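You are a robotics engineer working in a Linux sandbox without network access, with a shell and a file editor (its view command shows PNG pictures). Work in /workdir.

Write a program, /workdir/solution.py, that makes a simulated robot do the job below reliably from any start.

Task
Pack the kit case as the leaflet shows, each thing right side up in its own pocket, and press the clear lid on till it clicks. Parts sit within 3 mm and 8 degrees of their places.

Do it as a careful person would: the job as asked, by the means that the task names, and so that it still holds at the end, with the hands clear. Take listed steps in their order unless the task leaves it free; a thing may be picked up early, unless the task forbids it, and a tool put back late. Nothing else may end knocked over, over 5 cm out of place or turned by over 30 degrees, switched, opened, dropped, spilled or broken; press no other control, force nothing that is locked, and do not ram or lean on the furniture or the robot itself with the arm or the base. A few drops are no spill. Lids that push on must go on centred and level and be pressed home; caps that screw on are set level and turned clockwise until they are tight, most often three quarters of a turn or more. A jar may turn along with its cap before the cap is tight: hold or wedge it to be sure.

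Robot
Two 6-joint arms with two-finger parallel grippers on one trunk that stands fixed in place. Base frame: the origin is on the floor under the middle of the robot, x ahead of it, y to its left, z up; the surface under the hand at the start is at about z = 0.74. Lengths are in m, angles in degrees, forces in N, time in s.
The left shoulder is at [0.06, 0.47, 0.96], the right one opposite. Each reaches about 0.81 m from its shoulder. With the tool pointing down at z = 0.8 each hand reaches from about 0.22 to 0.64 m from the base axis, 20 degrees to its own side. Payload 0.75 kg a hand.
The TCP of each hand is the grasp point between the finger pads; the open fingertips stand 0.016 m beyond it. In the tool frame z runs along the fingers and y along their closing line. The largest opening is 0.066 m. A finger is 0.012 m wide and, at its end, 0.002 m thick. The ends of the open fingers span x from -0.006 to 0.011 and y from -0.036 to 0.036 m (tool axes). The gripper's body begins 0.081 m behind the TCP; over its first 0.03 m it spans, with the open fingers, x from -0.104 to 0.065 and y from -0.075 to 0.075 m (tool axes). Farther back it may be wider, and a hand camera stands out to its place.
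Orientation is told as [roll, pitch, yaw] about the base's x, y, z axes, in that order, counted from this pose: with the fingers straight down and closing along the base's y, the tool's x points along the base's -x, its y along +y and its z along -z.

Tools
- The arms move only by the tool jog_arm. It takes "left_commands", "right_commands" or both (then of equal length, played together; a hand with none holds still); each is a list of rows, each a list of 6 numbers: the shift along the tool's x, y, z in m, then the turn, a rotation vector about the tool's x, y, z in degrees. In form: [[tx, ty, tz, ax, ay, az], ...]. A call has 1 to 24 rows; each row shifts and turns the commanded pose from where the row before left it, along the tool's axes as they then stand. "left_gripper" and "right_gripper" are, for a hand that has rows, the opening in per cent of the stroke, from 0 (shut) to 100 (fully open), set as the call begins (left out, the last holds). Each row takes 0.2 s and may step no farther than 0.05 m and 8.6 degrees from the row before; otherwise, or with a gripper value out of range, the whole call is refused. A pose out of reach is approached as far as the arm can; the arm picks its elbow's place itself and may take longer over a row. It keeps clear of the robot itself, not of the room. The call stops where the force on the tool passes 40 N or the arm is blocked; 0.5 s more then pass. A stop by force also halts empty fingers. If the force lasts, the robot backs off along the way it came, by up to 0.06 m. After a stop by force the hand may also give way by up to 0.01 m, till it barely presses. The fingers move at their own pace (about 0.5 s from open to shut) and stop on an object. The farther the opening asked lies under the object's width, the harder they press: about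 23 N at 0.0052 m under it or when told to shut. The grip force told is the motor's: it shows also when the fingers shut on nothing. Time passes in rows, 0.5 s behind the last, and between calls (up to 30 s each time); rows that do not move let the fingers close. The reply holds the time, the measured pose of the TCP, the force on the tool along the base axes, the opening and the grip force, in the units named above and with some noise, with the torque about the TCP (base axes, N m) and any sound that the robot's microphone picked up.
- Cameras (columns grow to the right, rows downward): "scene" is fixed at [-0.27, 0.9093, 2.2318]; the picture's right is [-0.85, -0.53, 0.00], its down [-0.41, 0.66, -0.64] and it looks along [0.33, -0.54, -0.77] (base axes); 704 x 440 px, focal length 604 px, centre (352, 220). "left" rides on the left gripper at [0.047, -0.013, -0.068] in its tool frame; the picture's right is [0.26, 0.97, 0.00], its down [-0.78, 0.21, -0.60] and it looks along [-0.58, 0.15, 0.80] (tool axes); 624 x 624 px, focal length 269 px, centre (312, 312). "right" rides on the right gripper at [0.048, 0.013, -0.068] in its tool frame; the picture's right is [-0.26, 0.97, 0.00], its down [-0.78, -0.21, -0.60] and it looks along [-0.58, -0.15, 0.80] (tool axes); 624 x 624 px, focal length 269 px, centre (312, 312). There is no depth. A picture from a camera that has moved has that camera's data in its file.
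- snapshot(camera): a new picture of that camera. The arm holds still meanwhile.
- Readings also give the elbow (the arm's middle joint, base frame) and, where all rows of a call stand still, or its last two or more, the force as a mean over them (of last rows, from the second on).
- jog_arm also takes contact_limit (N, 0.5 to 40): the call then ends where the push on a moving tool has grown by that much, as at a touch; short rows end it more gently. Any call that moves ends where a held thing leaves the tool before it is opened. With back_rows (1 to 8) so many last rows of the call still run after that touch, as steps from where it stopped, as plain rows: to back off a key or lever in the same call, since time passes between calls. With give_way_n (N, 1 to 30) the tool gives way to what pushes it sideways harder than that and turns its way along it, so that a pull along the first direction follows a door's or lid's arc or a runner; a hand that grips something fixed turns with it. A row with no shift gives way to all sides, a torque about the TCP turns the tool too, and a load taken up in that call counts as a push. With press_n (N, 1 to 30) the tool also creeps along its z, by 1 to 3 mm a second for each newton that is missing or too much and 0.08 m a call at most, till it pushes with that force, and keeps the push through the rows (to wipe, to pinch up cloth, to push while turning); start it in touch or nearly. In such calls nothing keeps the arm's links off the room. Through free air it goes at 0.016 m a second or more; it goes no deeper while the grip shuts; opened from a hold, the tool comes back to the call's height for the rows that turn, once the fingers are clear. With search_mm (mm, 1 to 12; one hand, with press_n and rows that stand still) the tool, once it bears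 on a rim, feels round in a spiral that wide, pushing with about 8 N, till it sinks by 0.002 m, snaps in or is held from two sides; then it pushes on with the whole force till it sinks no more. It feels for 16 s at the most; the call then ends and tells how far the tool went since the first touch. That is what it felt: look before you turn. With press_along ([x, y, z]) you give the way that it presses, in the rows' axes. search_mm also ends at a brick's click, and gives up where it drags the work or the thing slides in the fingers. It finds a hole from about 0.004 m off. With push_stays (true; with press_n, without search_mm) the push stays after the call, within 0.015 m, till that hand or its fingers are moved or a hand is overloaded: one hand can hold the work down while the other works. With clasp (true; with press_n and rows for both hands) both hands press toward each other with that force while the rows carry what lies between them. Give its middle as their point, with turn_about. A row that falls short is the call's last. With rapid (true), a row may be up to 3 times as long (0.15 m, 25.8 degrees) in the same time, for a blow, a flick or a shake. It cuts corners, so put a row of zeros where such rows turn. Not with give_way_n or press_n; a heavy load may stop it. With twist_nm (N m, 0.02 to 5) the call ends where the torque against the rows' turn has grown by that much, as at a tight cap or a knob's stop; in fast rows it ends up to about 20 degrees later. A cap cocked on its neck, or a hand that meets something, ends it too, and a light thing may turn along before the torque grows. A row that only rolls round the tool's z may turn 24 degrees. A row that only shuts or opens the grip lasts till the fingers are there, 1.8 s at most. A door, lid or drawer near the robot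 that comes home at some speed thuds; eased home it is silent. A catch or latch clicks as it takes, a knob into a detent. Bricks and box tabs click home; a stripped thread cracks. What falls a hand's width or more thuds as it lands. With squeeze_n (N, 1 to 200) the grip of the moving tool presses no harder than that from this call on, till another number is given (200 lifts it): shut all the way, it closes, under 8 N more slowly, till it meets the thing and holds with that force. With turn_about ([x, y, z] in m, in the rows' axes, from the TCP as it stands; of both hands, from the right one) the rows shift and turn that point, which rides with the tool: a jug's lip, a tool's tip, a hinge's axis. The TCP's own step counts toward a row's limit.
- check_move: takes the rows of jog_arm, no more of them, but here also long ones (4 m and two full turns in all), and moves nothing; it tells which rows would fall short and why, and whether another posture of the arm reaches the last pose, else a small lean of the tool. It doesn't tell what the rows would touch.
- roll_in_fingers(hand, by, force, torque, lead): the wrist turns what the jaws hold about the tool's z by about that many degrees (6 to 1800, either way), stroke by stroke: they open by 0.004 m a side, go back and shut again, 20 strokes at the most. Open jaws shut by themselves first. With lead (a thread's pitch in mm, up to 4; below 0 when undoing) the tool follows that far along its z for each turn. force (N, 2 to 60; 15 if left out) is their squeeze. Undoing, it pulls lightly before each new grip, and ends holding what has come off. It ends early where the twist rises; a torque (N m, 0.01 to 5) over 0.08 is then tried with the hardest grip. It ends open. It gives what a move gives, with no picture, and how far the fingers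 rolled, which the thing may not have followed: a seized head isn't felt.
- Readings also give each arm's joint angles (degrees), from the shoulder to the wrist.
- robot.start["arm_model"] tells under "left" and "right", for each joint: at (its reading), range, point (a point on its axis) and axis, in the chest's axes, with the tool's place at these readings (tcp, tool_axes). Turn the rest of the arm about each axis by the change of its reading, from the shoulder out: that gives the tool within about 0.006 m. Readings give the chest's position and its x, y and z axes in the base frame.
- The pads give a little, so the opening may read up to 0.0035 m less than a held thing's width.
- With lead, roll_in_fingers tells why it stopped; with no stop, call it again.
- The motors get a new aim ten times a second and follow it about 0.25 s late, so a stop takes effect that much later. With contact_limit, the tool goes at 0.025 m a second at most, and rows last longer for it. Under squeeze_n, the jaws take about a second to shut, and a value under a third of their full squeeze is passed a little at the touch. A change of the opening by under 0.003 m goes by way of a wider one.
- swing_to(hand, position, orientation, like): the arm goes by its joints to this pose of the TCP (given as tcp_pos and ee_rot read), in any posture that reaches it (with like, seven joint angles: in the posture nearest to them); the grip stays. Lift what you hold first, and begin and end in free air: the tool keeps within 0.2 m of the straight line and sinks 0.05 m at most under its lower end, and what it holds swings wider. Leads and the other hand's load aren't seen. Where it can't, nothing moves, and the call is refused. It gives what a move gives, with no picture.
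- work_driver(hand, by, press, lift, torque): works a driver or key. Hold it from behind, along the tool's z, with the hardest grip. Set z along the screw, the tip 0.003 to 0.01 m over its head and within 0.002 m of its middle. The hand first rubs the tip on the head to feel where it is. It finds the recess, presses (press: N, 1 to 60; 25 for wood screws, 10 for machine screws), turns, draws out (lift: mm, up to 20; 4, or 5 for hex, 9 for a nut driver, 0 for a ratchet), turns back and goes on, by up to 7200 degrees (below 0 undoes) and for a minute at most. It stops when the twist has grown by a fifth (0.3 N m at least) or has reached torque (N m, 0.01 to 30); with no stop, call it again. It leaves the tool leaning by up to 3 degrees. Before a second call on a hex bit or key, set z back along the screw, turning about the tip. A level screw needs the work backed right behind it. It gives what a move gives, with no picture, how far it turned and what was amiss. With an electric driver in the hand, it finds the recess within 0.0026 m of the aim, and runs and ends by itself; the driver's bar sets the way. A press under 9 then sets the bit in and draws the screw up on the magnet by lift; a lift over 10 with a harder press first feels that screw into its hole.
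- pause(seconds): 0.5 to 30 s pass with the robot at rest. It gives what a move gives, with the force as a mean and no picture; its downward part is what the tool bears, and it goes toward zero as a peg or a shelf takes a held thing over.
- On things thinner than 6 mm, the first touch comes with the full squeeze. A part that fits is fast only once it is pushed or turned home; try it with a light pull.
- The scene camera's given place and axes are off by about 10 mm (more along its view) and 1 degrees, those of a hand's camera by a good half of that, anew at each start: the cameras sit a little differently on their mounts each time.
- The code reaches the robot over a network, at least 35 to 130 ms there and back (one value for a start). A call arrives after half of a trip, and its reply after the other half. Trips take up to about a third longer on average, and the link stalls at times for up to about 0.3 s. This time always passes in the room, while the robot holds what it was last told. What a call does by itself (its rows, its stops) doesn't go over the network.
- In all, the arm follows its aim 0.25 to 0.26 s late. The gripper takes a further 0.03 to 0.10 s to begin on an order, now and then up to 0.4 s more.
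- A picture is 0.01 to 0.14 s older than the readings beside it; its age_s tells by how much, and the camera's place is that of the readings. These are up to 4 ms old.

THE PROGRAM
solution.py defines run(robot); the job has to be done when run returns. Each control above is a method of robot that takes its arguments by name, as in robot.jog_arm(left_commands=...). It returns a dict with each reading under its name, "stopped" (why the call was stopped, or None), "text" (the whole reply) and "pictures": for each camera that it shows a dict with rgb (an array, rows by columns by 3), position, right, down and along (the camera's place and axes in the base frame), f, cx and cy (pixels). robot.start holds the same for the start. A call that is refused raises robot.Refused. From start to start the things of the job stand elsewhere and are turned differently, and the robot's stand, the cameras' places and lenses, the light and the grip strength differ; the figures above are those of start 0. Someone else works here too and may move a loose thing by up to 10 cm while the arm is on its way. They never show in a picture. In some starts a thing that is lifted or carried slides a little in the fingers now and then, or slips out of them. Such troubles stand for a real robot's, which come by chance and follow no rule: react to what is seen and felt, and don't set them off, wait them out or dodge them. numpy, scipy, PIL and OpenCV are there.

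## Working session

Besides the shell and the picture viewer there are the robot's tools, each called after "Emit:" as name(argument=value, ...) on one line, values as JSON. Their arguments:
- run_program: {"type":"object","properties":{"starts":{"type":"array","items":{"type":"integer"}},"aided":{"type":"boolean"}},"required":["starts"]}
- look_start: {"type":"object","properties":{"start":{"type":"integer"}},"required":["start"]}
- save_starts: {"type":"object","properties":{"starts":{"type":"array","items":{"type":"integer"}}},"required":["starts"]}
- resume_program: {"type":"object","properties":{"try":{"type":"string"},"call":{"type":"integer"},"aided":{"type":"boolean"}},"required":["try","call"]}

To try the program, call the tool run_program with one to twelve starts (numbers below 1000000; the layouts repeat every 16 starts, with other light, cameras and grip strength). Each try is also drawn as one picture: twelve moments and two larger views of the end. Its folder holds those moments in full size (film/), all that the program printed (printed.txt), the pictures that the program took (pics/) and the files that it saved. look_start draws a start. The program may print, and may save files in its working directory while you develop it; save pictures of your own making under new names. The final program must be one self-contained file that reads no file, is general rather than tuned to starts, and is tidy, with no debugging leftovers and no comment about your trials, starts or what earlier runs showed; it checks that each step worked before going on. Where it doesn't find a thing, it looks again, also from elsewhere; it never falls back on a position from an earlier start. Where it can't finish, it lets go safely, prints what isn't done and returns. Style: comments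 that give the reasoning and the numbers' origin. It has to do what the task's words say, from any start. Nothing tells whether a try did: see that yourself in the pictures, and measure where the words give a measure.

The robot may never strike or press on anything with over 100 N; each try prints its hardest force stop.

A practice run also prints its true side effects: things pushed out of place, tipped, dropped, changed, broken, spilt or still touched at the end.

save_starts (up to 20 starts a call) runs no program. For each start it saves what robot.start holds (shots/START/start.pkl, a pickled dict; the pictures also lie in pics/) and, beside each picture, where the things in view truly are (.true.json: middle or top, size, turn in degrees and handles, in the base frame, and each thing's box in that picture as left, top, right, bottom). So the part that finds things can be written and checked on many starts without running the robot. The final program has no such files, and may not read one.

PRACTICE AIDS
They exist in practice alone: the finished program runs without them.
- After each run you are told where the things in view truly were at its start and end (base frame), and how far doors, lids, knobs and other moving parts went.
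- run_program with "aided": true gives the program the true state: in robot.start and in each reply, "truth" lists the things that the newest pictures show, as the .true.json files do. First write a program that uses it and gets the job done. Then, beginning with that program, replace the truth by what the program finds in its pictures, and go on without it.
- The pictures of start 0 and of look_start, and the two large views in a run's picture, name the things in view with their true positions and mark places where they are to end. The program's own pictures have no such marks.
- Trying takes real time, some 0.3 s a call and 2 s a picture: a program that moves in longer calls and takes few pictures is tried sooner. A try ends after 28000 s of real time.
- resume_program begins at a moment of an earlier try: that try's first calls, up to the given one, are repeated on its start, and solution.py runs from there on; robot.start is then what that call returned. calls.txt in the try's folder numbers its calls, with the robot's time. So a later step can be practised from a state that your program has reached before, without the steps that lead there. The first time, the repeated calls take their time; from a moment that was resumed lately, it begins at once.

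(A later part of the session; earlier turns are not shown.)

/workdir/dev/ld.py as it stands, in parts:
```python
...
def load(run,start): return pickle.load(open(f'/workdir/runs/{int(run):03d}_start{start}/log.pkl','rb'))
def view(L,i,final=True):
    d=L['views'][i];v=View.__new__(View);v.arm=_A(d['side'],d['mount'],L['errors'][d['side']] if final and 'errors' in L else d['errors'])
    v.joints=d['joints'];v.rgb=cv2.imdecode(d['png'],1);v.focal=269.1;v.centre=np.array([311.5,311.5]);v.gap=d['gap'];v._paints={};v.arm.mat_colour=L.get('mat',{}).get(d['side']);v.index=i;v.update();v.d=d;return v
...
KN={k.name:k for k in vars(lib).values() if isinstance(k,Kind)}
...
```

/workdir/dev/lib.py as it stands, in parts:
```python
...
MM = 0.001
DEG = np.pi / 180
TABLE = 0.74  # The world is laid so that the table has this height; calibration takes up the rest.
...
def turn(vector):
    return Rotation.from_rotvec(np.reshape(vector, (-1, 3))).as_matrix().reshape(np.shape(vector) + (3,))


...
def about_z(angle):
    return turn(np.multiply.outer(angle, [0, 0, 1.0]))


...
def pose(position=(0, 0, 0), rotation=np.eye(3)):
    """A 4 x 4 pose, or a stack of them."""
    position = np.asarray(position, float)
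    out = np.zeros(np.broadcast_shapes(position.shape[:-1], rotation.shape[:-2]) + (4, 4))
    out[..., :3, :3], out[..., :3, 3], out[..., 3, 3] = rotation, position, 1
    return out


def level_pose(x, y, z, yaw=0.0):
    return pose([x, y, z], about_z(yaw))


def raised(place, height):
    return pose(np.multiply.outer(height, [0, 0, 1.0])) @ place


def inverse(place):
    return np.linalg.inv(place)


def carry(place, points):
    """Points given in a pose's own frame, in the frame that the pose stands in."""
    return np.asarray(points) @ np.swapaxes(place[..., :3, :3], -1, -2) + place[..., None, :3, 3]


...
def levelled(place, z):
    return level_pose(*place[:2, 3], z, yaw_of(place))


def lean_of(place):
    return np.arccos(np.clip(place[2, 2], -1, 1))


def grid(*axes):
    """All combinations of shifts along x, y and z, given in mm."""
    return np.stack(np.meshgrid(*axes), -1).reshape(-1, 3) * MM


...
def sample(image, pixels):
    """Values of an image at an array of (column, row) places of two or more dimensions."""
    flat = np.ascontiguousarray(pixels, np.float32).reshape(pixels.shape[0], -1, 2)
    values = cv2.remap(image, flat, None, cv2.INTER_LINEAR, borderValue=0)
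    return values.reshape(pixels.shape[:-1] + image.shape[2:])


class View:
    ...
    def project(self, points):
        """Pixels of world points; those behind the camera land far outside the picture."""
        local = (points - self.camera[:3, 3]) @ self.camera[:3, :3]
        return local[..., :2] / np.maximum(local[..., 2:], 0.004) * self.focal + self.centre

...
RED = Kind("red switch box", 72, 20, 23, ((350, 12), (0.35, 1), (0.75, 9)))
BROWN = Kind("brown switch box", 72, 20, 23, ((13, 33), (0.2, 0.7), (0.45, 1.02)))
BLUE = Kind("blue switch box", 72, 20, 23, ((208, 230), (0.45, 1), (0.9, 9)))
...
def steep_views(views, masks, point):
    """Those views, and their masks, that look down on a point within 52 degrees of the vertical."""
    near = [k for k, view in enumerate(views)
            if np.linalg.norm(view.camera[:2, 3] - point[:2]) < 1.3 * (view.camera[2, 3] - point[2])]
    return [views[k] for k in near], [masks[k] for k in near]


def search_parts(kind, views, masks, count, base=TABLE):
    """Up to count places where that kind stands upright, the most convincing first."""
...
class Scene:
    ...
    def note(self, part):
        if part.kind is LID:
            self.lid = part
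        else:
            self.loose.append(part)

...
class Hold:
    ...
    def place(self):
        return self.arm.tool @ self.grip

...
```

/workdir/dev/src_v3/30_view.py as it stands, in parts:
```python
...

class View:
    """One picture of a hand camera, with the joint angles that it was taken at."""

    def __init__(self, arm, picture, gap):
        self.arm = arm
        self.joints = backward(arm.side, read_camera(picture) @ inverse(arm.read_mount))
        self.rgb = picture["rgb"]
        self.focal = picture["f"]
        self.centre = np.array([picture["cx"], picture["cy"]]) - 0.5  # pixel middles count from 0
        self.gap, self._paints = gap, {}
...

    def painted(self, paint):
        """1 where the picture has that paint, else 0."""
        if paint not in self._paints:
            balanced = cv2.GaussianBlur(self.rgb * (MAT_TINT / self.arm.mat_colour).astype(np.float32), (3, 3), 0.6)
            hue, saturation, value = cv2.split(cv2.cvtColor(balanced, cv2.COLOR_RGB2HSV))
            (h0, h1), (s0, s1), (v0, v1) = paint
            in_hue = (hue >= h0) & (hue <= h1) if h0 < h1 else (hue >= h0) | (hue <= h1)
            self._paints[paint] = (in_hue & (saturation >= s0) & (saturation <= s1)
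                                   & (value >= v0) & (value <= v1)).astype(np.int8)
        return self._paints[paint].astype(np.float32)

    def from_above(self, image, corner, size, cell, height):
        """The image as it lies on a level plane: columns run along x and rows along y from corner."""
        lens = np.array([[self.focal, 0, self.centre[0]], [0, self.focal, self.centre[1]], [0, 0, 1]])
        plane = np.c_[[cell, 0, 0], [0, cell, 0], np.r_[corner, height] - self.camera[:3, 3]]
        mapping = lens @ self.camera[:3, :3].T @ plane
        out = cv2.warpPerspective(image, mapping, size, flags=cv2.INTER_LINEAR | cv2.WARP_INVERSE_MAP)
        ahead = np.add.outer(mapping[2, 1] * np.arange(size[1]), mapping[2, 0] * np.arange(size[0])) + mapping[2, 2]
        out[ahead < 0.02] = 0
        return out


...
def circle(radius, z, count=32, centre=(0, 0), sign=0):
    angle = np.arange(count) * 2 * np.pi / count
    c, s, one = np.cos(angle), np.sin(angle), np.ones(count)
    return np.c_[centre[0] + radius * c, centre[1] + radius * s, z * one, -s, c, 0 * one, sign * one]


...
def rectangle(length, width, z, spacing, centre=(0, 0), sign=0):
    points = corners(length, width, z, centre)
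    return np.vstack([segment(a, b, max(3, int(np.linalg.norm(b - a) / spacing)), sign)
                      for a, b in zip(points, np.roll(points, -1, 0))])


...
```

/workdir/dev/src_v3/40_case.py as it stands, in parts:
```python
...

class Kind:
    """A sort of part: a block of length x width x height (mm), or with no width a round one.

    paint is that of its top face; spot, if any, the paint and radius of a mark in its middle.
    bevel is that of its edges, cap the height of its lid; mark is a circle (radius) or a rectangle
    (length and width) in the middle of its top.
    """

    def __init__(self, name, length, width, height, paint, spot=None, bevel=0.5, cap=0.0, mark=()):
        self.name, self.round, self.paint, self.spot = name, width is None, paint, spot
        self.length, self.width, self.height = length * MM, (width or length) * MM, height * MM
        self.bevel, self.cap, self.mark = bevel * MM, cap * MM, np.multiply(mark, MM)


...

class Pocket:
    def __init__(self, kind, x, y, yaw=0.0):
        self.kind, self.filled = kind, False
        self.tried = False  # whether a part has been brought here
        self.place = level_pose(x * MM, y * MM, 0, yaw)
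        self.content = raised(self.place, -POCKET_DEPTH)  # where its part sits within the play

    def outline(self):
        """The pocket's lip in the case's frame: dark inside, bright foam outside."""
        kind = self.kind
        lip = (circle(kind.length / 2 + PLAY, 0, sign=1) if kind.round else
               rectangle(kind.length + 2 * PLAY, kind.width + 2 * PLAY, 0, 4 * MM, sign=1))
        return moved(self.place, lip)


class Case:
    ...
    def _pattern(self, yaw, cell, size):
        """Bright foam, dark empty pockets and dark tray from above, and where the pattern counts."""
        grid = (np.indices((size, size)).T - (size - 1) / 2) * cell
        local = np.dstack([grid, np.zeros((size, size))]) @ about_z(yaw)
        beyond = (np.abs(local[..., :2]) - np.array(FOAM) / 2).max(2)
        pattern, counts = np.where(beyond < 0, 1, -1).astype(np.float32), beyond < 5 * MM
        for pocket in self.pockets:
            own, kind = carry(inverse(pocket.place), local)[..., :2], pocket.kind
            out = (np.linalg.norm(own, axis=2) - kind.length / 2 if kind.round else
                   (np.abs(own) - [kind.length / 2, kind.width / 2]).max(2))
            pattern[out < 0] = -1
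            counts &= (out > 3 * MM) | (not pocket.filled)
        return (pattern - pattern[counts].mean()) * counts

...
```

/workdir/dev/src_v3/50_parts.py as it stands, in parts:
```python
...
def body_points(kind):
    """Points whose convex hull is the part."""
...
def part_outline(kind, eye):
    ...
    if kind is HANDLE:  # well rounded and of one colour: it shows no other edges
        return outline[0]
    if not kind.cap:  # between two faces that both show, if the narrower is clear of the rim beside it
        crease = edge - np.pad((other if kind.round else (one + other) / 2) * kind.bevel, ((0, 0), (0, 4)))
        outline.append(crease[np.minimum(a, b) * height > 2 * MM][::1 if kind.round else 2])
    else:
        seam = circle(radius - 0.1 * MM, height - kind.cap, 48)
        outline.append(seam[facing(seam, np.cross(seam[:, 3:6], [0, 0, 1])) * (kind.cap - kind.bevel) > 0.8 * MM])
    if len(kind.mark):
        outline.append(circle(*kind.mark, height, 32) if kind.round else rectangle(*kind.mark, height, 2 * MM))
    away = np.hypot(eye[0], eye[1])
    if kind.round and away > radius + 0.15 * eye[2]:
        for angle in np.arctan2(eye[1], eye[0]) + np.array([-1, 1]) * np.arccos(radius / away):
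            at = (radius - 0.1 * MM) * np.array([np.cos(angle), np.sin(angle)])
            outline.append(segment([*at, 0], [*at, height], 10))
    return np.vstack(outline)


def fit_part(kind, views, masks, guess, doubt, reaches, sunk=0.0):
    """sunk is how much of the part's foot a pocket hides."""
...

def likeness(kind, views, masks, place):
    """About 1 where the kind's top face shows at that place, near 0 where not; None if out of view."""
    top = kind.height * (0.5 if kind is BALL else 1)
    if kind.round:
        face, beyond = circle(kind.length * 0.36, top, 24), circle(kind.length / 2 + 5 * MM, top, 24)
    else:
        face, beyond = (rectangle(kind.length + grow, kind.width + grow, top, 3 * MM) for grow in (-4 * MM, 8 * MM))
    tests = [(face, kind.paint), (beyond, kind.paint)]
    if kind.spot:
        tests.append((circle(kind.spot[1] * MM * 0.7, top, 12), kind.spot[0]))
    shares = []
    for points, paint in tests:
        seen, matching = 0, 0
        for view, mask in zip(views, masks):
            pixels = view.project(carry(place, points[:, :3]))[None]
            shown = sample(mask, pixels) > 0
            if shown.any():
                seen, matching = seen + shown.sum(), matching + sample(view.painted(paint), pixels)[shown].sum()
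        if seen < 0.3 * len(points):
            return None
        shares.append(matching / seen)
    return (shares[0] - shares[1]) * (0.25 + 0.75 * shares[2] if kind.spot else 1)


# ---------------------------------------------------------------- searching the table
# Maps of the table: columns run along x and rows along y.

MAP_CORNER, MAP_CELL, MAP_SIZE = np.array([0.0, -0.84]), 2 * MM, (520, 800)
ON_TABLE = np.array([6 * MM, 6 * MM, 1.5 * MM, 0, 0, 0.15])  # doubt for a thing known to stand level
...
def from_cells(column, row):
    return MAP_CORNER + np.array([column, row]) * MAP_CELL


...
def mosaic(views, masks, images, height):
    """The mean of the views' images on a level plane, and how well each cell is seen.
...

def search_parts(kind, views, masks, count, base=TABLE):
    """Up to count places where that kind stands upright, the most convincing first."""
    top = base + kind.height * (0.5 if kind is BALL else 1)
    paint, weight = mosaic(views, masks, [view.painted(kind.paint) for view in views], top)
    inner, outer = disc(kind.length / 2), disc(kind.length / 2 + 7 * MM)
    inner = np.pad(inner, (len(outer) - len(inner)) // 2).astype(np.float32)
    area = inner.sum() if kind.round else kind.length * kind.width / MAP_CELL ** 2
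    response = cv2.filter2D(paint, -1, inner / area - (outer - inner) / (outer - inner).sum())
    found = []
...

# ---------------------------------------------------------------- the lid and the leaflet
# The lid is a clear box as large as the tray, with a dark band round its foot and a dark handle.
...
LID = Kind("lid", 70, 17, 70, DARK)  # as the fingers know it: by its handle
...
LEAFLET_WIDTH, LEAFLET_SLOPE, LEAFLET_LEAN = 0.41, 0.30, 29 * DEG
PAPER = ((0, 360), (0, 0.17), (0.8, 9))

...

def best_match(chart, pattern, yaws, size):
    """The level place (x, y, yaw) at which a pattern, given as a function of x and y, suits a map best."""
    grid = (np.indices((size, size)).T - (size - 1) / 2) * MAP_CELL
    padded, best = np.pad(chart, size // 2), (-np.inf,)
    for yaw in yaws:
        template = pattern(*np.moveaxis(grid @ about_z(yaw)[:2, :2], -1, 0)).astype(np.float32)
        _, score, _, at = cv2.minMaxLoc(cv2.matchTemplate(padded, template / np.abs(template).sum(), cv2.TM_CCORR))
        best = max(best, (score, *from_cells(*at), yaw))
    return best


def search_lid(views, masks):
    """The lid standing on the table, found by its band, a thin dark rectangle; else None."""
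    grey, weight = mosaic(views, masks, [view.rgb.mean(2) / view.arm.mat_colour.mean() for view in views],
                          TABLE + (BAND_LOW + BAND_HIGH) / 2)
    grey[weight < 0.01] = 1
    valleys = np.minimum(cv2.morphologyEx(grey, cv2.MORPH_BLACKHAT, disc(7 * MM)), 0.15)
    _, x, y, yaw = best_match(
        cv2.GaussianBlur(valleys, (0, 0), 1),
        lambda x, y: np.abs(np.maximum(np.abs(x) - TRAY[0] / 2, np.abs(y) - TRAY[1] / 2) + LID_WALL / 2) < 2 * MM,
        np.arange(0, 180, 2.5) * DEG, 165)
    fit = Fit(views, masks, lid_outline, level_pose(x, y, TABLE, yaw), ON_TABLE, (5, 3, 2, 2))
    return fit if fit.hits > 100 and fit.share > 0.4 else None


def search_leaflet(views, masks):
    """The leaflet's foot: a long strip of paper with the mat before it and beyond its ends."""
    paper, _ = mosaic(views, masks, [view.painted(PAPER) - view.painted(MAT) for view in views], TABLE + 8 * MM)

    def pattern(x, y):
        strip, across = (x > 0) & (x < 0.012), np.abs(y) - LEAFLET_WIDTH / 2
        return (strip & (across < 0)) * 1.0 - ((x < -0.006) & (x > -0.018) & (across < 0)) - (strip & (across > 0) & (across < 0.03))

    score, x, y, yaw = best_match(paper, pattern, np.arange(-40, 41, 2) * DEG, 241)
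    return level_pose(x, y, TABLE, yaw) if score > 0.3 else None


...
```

```bash
cd /workdir/dev; cat > t41.py <<'E'
from ld import *
# lettering contrast on box faces
def con(v,P,k):
    X=carry(P,grid(np.arange(-24,25,1.),np.arange(-6,7,1.5),k.height/MM));px=v.project(X)[None]
    if not (sample(v.open,px)>0).all(): return None
    c=sample(v.rgb,px)[0].astype(float);return c.min(1).std()/c.max(1).mean()
out={}
for run,s in ((22,49),(22,50),(22,54),(22,57),(22,61),(22,63),(21,53)):
    L=load(run,s);st=[d['state'] for d in L['views'] if d['state']['loose']][0]
    for i in range(11,60):
        d=L['views'][i]
        if d['tag']=='calibrate': items=st['loose']
        elif d['tag']=='take' and 'part' in d['state']: items=[d['state']['part']]
        else: continue
        v=view(L,i)
        for n,P in items:
            if 'box' in n and steep_views([v],[v.open],P[:3,3]+[0,0,.023])[0]or('box' in n and d['tag']=='take'):
                c=con(v,P,KN[n])
                if c is not None: out.setdefault((n,d['tag']),[]).append(c)
for k,c in out.items(): print(k,len(c),np.percentile(c,[0,5,50,100]).round(3))
for s in (48,53,62):
    L=load(25,s);vs=[view(L,i) for i in range(L['survey'],len(L['views']))]
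    for k in (RED,BLUE,BROWN):
        for sc,P in search_parts(k,vs,[v.open for v in vs],1):
            print(s,k.name,round(sc,2),[round(con(v,P,k) or -1,3) for v in steep_views(vs,vs,P[:3,3])[0]])
E
python t41.py
```

```text
('brown switch box', 'calibrate') 10 [0.27 0.27 0.29 0.33]
('red switch box', 'calibrate') 9 [0.19 0.2  0.23 0.27]
('red switch box', 'take') 21 [0.02 0.28 0.33 0.36]
('brown switch box', 'take') 13 [0.02 0.21 0.43 0.47]
('blue switch box', 'take') 11 [0.29 0.29 0.32 0.37]
('blue switch box', 'calibrate') 11 [0.2  0.21 0.23 0.28]
48 red switch box 0.58 [np.float64(0.01), np.float64(0.01), -1, -1, -1, np.float64(0.006), -1, -1]
48 blue switch box 0.66 [-1, -1, -1, -1, -1, np.float64(0.008), np.float64(0.008)]
53 red switch box 0.66 [-1, np.float64(0.006), -1, -1, -1, -1, -1, np.float64(0.029), -1]
53 blue switch box 0.91 [-1, -1, -1, np.float64(0.202)]
53 brown switch box 0.8 [-1, np.float64(0.32), np.float64(0.268)]
62 red switch box 0.59 [-1, np.float64(0.013), np.float64(0.01)]
62 blue switch box 0.53 [np.float64(0.013), np.float64(0.01), np.float64(0.008)]
```

```bash
cd /workdir/dev/src; python - <<'E'
import re
def sub(f,a,b,n=1):
    s=open(f).read(); assert s.count(a)>=1,(f,a); assert n!=1 or s.count(a)==1,(f,a,s.count(a)); open(f,'w').write(s.replace(a,b))
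def between(f,a,b,new):
    s=open(f).read(); i=s.index(a); j=s.index(b,i) if b else len(s); open(f,'w').write(s[:i]+new+s[j:])

# ---- view
between('30_view.py','    def painted(self, paint):','    def from_above','''    def painted(self, paint):
        """1 where the picture has that paint, else 0."""
        if paint not in self._paints:
            balanced = cv2.GaussianBlur(self.rgb * (MAT_TINT / self.arm.mat_colour).astype(np.float32), (3, 3), 0.6)
            hue, saturation, value = cv2.split(cv2.cvtColor(balanced, cv2.COLOR_RGB2HSV))
            self._paints[paint] = np.any([((hue - h0) % 360 <= h1 - h0) & (saturation >= s0) & (saturation <= s1)
                                          & (value >= v0) & (value <= v1) for (h0, h1), (s0, s1), (v0, v1) in paint], 0)
        return self._paints[paint].astype(np.float32)

    def pick(self, image, points, mask):
        """The image's values at those world points that the mask leaves open."""
        pixels = self.project(points)[None]
        return sample(image, pixels)[sample(mask, pixels) > 0]

''')

# ---- kinds
between('40_case.py','class Kind:','class Pocket:','''def paint(hue=(0, 360), saturation=(0, 1), value=(0, 9)):
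    """A range of colours in a picture that is balanced by the table's mat, whose value is 1.

    Adding paints gives one that covers them all.
    """
    return ((hue, saturation, value),)


class Kind:
    """A sort of part: a block of length x width x height (mm), or with no width a round one.

    top is the paint of its top face and flank any other paint that it shows; spot, if any, the paint
    and radius of a patch in the middle of its top. bevel is that of its edges, cap the height of its
    lid; mark is a circle (radius) or a rectangle (length and width) in the middle of its top.
    """

    def __init__(self, name, length, width, height, top, flank=(), spot=None, bevel=0.5, cap=0.0, mark=()):
        self.name, self.round, self.top, self.paints, self.spot = name, width is None, top, top + flank, spot
        self.length, self.width, self.height = self.sizes = np.array([length, width or length, height]) * MM
        self.bevel, self.cap, self.mark = bevel * MM, cap * MM, np.multiply(mark, MM)

    def outside(self, x, y):
        """How far places in its frame lie outside its outline, seen from above."""
        if self.round:
            return np.hypot(x, y) - self.length / 2
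        return np.maximum(np.abs(x) - self.length / 2, np.abs(y) - self.width / 2)


# Each paint is two to three times as wide as the spread of that colour over lights and cameras.
MAT, MAT_TINT = paint((190, 214), (0.15, 0.36), (0.66, 1.3)), np.array([0.76, 0.91, 1.0])
DARK, WHITE = paint(value=(0, 0.56)), paint(saturation=(0, 0.13), value=(1.05, 9))
BRASS = paint((34, 70), (0.2, 1), (0.6, 9)) + paint((34, 140), (0, 0.3), (1.2, 9)) + WHITE  # it mirrors the lamps
RED = Kind("red switch box", 72, 20, 23, paint((-10, 12), (0.35, 1), (0.75, 9)), paint((-10, 12), (0.5, 1), (0.3, 9)))
BROWN = Kind("brown switch box", 72, 20, 23, paint((13, 33), (0.2, 0.7), (0.45, 1.02)), paint((13, 33), (0.3, 0.8), (0.2, 1)))
BLUE = Kind("blue switch box", 72, 20, 23, paint((208, 230), (0.45, 1), (0.9, 9)), paint((208, 230), (0.55, 1), (0.3, 9)))
PACK = Kind("controller pack", 40, 26, 23, WHITE, spot=(paint((208, 235), (0.3, 1), (0.4, 1.2)), 5), mark=(16.4, 10.1))
TIN = Kind("cable tin", 50, None, 24, paint((115, 155), (0.22, 1), (0.5, 9)), WHITE, bevel=1.2, cap=8)
SEAT = Kind("ball seat", 44, None, 22, DARK, spot=(DARK, 9), bevel=0.1, mark=(17.9,))
BALL = Kind("ball", 34, None, 34, paint((250, 285), (0.25, 1), (0.4, 9)))
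LUBE = Kind("lube pot", 28, None, 28, paint((44, 70), (0.25, 1), (0.95, 9)), WHITE, bevel=1, cap=9)
VIAL = Kind("screw vial", 19, None, 40, paint((13, 38), (0.33, 1), (0.98, 9)), WHITE, bevel=1, cap=9.8)
KNOB = Kind("knob", 22, None, 22, BRASS, paint((34, 70), (0.4, 1), (0.2, 9)), bevel=1, mark=(6.4,),
            spot=(DARK + paint(saturation=(0, 0.35), value=(0, 0.9)), 5))
LEG = Kind("tenting leg", 16, None, 34, DARK, WHITE, bevel=1, cap=3.6)
RING = Kind("spare ring", 42, None, 5, DARK, spot=(MAT, 8))  # not on the leaflet: only to be kept clear of
BOXES = (RED, BLUE, BROWN)
# Plain colours first: what they explain can no longer be taken for a part of a like colour.
SEARCH_ORDER = BOXES + (PACK, TIN, BALL, SEAT, LUBE, KNOB, VIAL, RING, LEG)


''')
sub('40_case.py','''            own, kind = carry(inverse(pocket.place), local)[..., :2], pocket.kind
            out = (np.linalg.norm(own, axis=2) - kind.length / 2 if kind.round else
                   (np.abs(own) - [kind.length / 2, kind.width / 2]).max(2))
''','''            own = carry(inverse(pocket.place), local)
            out = pocket.kind.outside(own[..., 0], own[..., 1])
''')
sub('40_case.py','''        grid = (np.indices((size, size)).T - (size - 1) / 2) * cell
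        local = np.dstack([grid, np.zeros((size, size))]) @ about_z(yaw)
''','''        local = turned_cells(yaw, cell, size)
''')
sub('30_view.py','''class View:
''','''def turned_cells(yaw, cell, size):
    """Where the cells of a square template lie in a frame that is turned by yaw about its middle."""
    return np.dstack([(np.indices((size, size)).T - (size - 1) / 2) * cell, np.zeros((size, size))]) @ about_z(yaw)


class View:
''')

# ---- parts
sub('50_parts.py','    if len(kind.mark):\n','    if len(kind.mark) and eye[2] > height:\n')
sub('50_parts.py','radius + 0.15 * eye[2]','radius + 0.15 * abs(eye[2])')
between('50_parts.py','def likeness(','# ---------------------------------------------------------------- searching the table','''def likeness(kind, views, masks, place):
    """About 1 where the kind's top face shows at that place, near 0 where not; None if out of view."""
    top = kind.height * (0.5 if kind is BALL else 1)
    eyes = [(inverse(raised(place, 0) @ pose([0, 0, top])) @ view.camera)[:3, 3] for view in views]
    facing = [(view, mask) for view, mask, eye in zip(views, masks, eyes) if eye[2] > 0.2 * np.linalg.norm(eye)]
    if kind.round:
        face, beyond = circle(kind.length * 0.36, top, 24), circle(kind.length / 2 + 5 * MM, top, 24)
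    else:
        face, beyond = (rectangle(kind.length + grow, kind.width + grow, top, 3 * MM) for grow in (-4 * MM, 8 * MM))
    tests = [(face, kind.top), (beyond, kind.top)]
    if kind.spot:
        tests.append((circle(kind.spot[1] * MM * 0.7, top, 12), kind.spot[0]))
    shares = []
    for points, colours in tests:
        seen = [value for view, mask in facing for value in view.pick(view.painted(colours), carry(place, points[:, :3]), mask)]
        if len(seen) < 0.3 * len(points):
            return None
        shares.append(np.mean(seen))
    if kind in BOXES:  # The white lettering varies the top's weakest colour by 0.2 or more; other faces by 0.03.
        strip = carry(place, grid(np.arange(-24, 25), np.arange(-6, 7, 1.5), top / MM))
        seen = np.vstack([view.pick(view.rgb, strip, mask) for view, mask in facing])
        rough = np.median([part.min(1).std() / part.max(1).mean() for part in np.array_split(seen, len(seen) // 150 or 1)])
        shares.append(np.clip(rough / 0.1 - 0.4, 0, 1))
    return (shares[0] - shares[1]) * (0.2 + 0.8 * shares[2] if len(shares) > 2 else 1)


''')
sub('50_parts.py','inverse(raised(place, 0) @ pose([0, 0, top]))','inverse(place @ pose([0, 0, top]))')
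sub('50_parts.py','''        seen = np.vstack([view.pick(view.rgb, strip, mask) for view, mask in facing])
        rough = np.median([part.min(1).std() / part.max(1).mean() for part in np.array_split(seen, len(seen) // 150 or 1)])
        shares.append(np.clip(rough / 0.1 - 0.4, 0, 1))
''','''        strips = [view.pick(view.rgb, strip, mask) for view, mask in facing]
        rough = [seen.min(1).std() / seen.max(1).mean() for seen in strips if len(seen) > 100]
        shares.append(np.clip(np.median(rough or 1) / 0.1 - 0.4, 0, 1))
''')
between('50_parts.py','def search_parts(','# ---------------------------------------------------------------- the lid and the leaflet','''def match(chart, pattern, yaws, size):
    """How well a pattern, a function of x and y, suits a map at each cell, and at which yaw it does."""
    best, best_yaw = np.full(chart.shape, -np.inf, np.float32), np.zeros(chart.shape)
    for yaw in yaws:
        local = turned_cells(yaw, MAP_CELL, size)
        score = cv2.filter2D(chart, -1, pattern(local[..., 0], local[..., 1]).astype(np.float32), borderType=cv2.BORDER_CONSTANT)
        best_yaw[score > best] = yaw
        best = np.maximum(best, score)
    return best, best_yaw


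def peaks(scores, count, apart):
    """The rows and columns of the highest cells of a map, no two of them nearer than apart."""
    scores = scores.copy()
    for _ in range(count):
        row, column = np.unravel_index(scores.argmax(), scores.shape)
        yield row, column
        cv2.circle(scores, (int(column), int(row)), int(apart / MAP_CELL), -1, -1)


def search_parts(kind, views, masks, count):
    """Up to count places where that kind stands upright on the table, the most convincing first."""
    def pattern(x, y):
        inner = kind.outside(x, y) < 0
        ring = (kind.outside(x, y) < 7 * MM) & ~inner
        return inner / inner.sum() - ring / ring.sum()

    top = TABLE + kind.height * (0.5 if kind is BALL else 1)
    chart, _ = mosaic(views, masks, [view.painted(kind.top) for view in views], top)
    scores, yaws = match(chart, pattern, np.arange(0, 1 if kind.round else 180, 7.5) * DEG, 2 * int(kind.length / MAP_CELL) + 1)
    found = []
    for row, column in peaks(scores, count + 5, 0.6 * kind.length):
        guess = level_pose(*from_cells(column, row), TABLE, yaws[row, column])
        shown = steep_views(views, masks, np.r_[guess[:2, 3], top])
        if scores[row, column] > 0.15 and shown[0]:
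            fit = fit_part(kind, *shown, guess, ON_TABLE * [1, 1, 1, 1, 1, not kind.round], (5, 3, 2, 2))
            score = (likeness(kind, *shown, fit.place) or 0) * fit.share
            if score > 0.25 and all(np.linalg.norm((fit.place - other)[:2, 3]) > kind.width * 0.8 for _, other in found):
                found.append((score, levelled(fit.place, TABLE)))
    return [place for _, place in sorted(found, key=lambda entry: -entry[0])[:count]]


''')
between('50_parts.py','def best_match(','def search_lid(','''def best_match(chart, pattern, yaws, size):
    """The score, 1 at best, and the place on the table where a pattern suits a map best."""
    scores, yaws = match(chart, lambda x, y: pattern(x, y) / np.abs(pattern(x, y)).sum(), yaws, size)
    row, column = next(peaks(scores, 1, 0))
    return scores[row, column], level_pose(*from_cells(column, row), TABLE, yaws[row, column])


''')
sub('50_parts.py','    _, x, y, yaw = best_match(','    _, guess = best_match(')
sub('50_parts.py','level_pose(x, y, TABLE, yaw), ON_TABLE, (5, 3, 2, 2))\n    return fit if','guess, ON_TABLE, (5, 3, 2, 2))\n    return fit if')
sub('50_parts.py','''    score, x, y, yaw = best_match(paper, pattern, np.arange(-40, 41, 2) * DEG, 241)
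    return level_pose(x, y, TABLE, yaw) if score > 0.3 else None''','''    score, place = best_match(paper, pattern, np.arange(-40, 41, 2) * DEG, 241)
    return place if score > 0.3 else None''')
sub('50_parts.py','PAPER = ((0, 360), (0, 0.17), (0.8, 9))','PAPER = paint(saturation=(0, 0.17), value=(0.8, 9))')
E
cat > 55_fallen.py <<'E'


# ---------------------------------------------------------------- parts that have fallen
# One that slips out of the fingers may come to lie on any face, on the table or on the case.

def stances(kind):
    """The turns that put a part on each of its faces; the first leaves it upright."""
    turns = [(0, 0, 0), (0, 90, 0), (0, 180, 0), (90, 0, 0)][:1 if kind in (BALL, LID) else 3 if kind.round else 4]
    return turn(np.array(turns) * DEG)


def round_middle(kind, middle, rotation):
    """A part's pose, given where its middle is."""
    return pose(middle, rotation) @ pose([0, 0, -kind.height / 2])


def middle_of(kind, place):
    return (place @ pose([0, 0, kind.height / 2]))[:3, 3]


def leads(kind, views, traces, allowed, count):
    """The points on which the views' traces of a part agree best, the most striking first."""
    heights = TABLE + np.arange(0.01, 0.06 + 0.06 * (kind is LID), 0.008)
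    masks, blobs = [view.open for view in views], []
    for height in heights:
        chart, _ = mosaic(views, masks, traces, height)
        near, far = (cv2.GaussianBlur(chart, (0, 0), size / MAP_CELL) for size in (kind.sizes.min() / 3, kind.sizes.max() / 1.5))
        blobs.append((near - far) * allowed)
    best, level = np.max(blobs, 0), np.argmax(blobs, 0)
    return [np.r_[from_cells(column, row), heights[level[row, column]]]
            for row, column in peaks(best, count, 0.04) if best[row, column] > 0.05]


def search_fallen(kind, views, traces, lead):
    """The pose of a part that lies anyhow about a point, from close views of it; else None.

    Edges give its place and attitude, but hardly which end is up: the top's paint tells that.
    """
    masks = [view.open for view in views]
    doubt = np.r_[[8 * MM] * 3, [12 * DEG * (kind is not BALL)] * 2, 12 * DEG * (not kind.round)]
    inside = (body_points(kind) + [0, 0, kind.height / 2]) / 2

    def cover(fit):
        seen = np.concatenate([view.pick(trace, carry(fit.place, inside), view.open) for view, trace in zip(views, traces)])
        return min(1, seen.sum() / (0.25 * len(seen) + 1))

    def merit(fit):
        top = likeness(kind, views, masks, fit.place)
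        return fit.closeness * cover(fit) * (0.85 if top is None else 0.7 + 0.3 * np.clip(top / 0.6, 0, 1))

    attitudes = [about_z(yaw * DEG) @ stance for stance in stances(kind)
                 for yaw in range(0, 1 if kind.round and abs(stance[2, 2]) > 0.5 else 180, 20)]
    fits = [fit_part(kind, views, masks, round_middle(kind, lead + shift, attitude), doubt, (14, 9, 6, 4, 3, 2))
            for attitude in attitudes for shift in np.outer([-0.2, 0, 0.2], attitude[:, kind.sizes.argmax()] * kind.sizes.max())]
    rolls = (0,) if kind in (BALL, LID) else (0, 180) if kind.round else (0, 90, 180, 270)
    fits = [fit_part(kind, views, masks, round_middle(kind, middle_of(kind, fit.place), fit.place[:3, :3] @ turn([roll * DEG, 0, 0])),
                     doubt, (5, 3, 2, 2))
            for fit in sorted(fits, key=lambda fit: -fit.closeness * cover(fit))[:4] for roll in rolls]
    best = max(fits, key=merit)
    note('   fallen', kind.name, [view.index for view in views], lead / MM, middle_of(kind, best.place) / MM, 'lean', lean_of(best.place) / DEG, 'close', best.closeness, 'cover', cover(best), 'top', likeness(kind, views, masks, best.place), 'merit', merit(best))  # dev
    return best.place if merit(best) > 0.35 else None
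E
```

```text
(no output)
```

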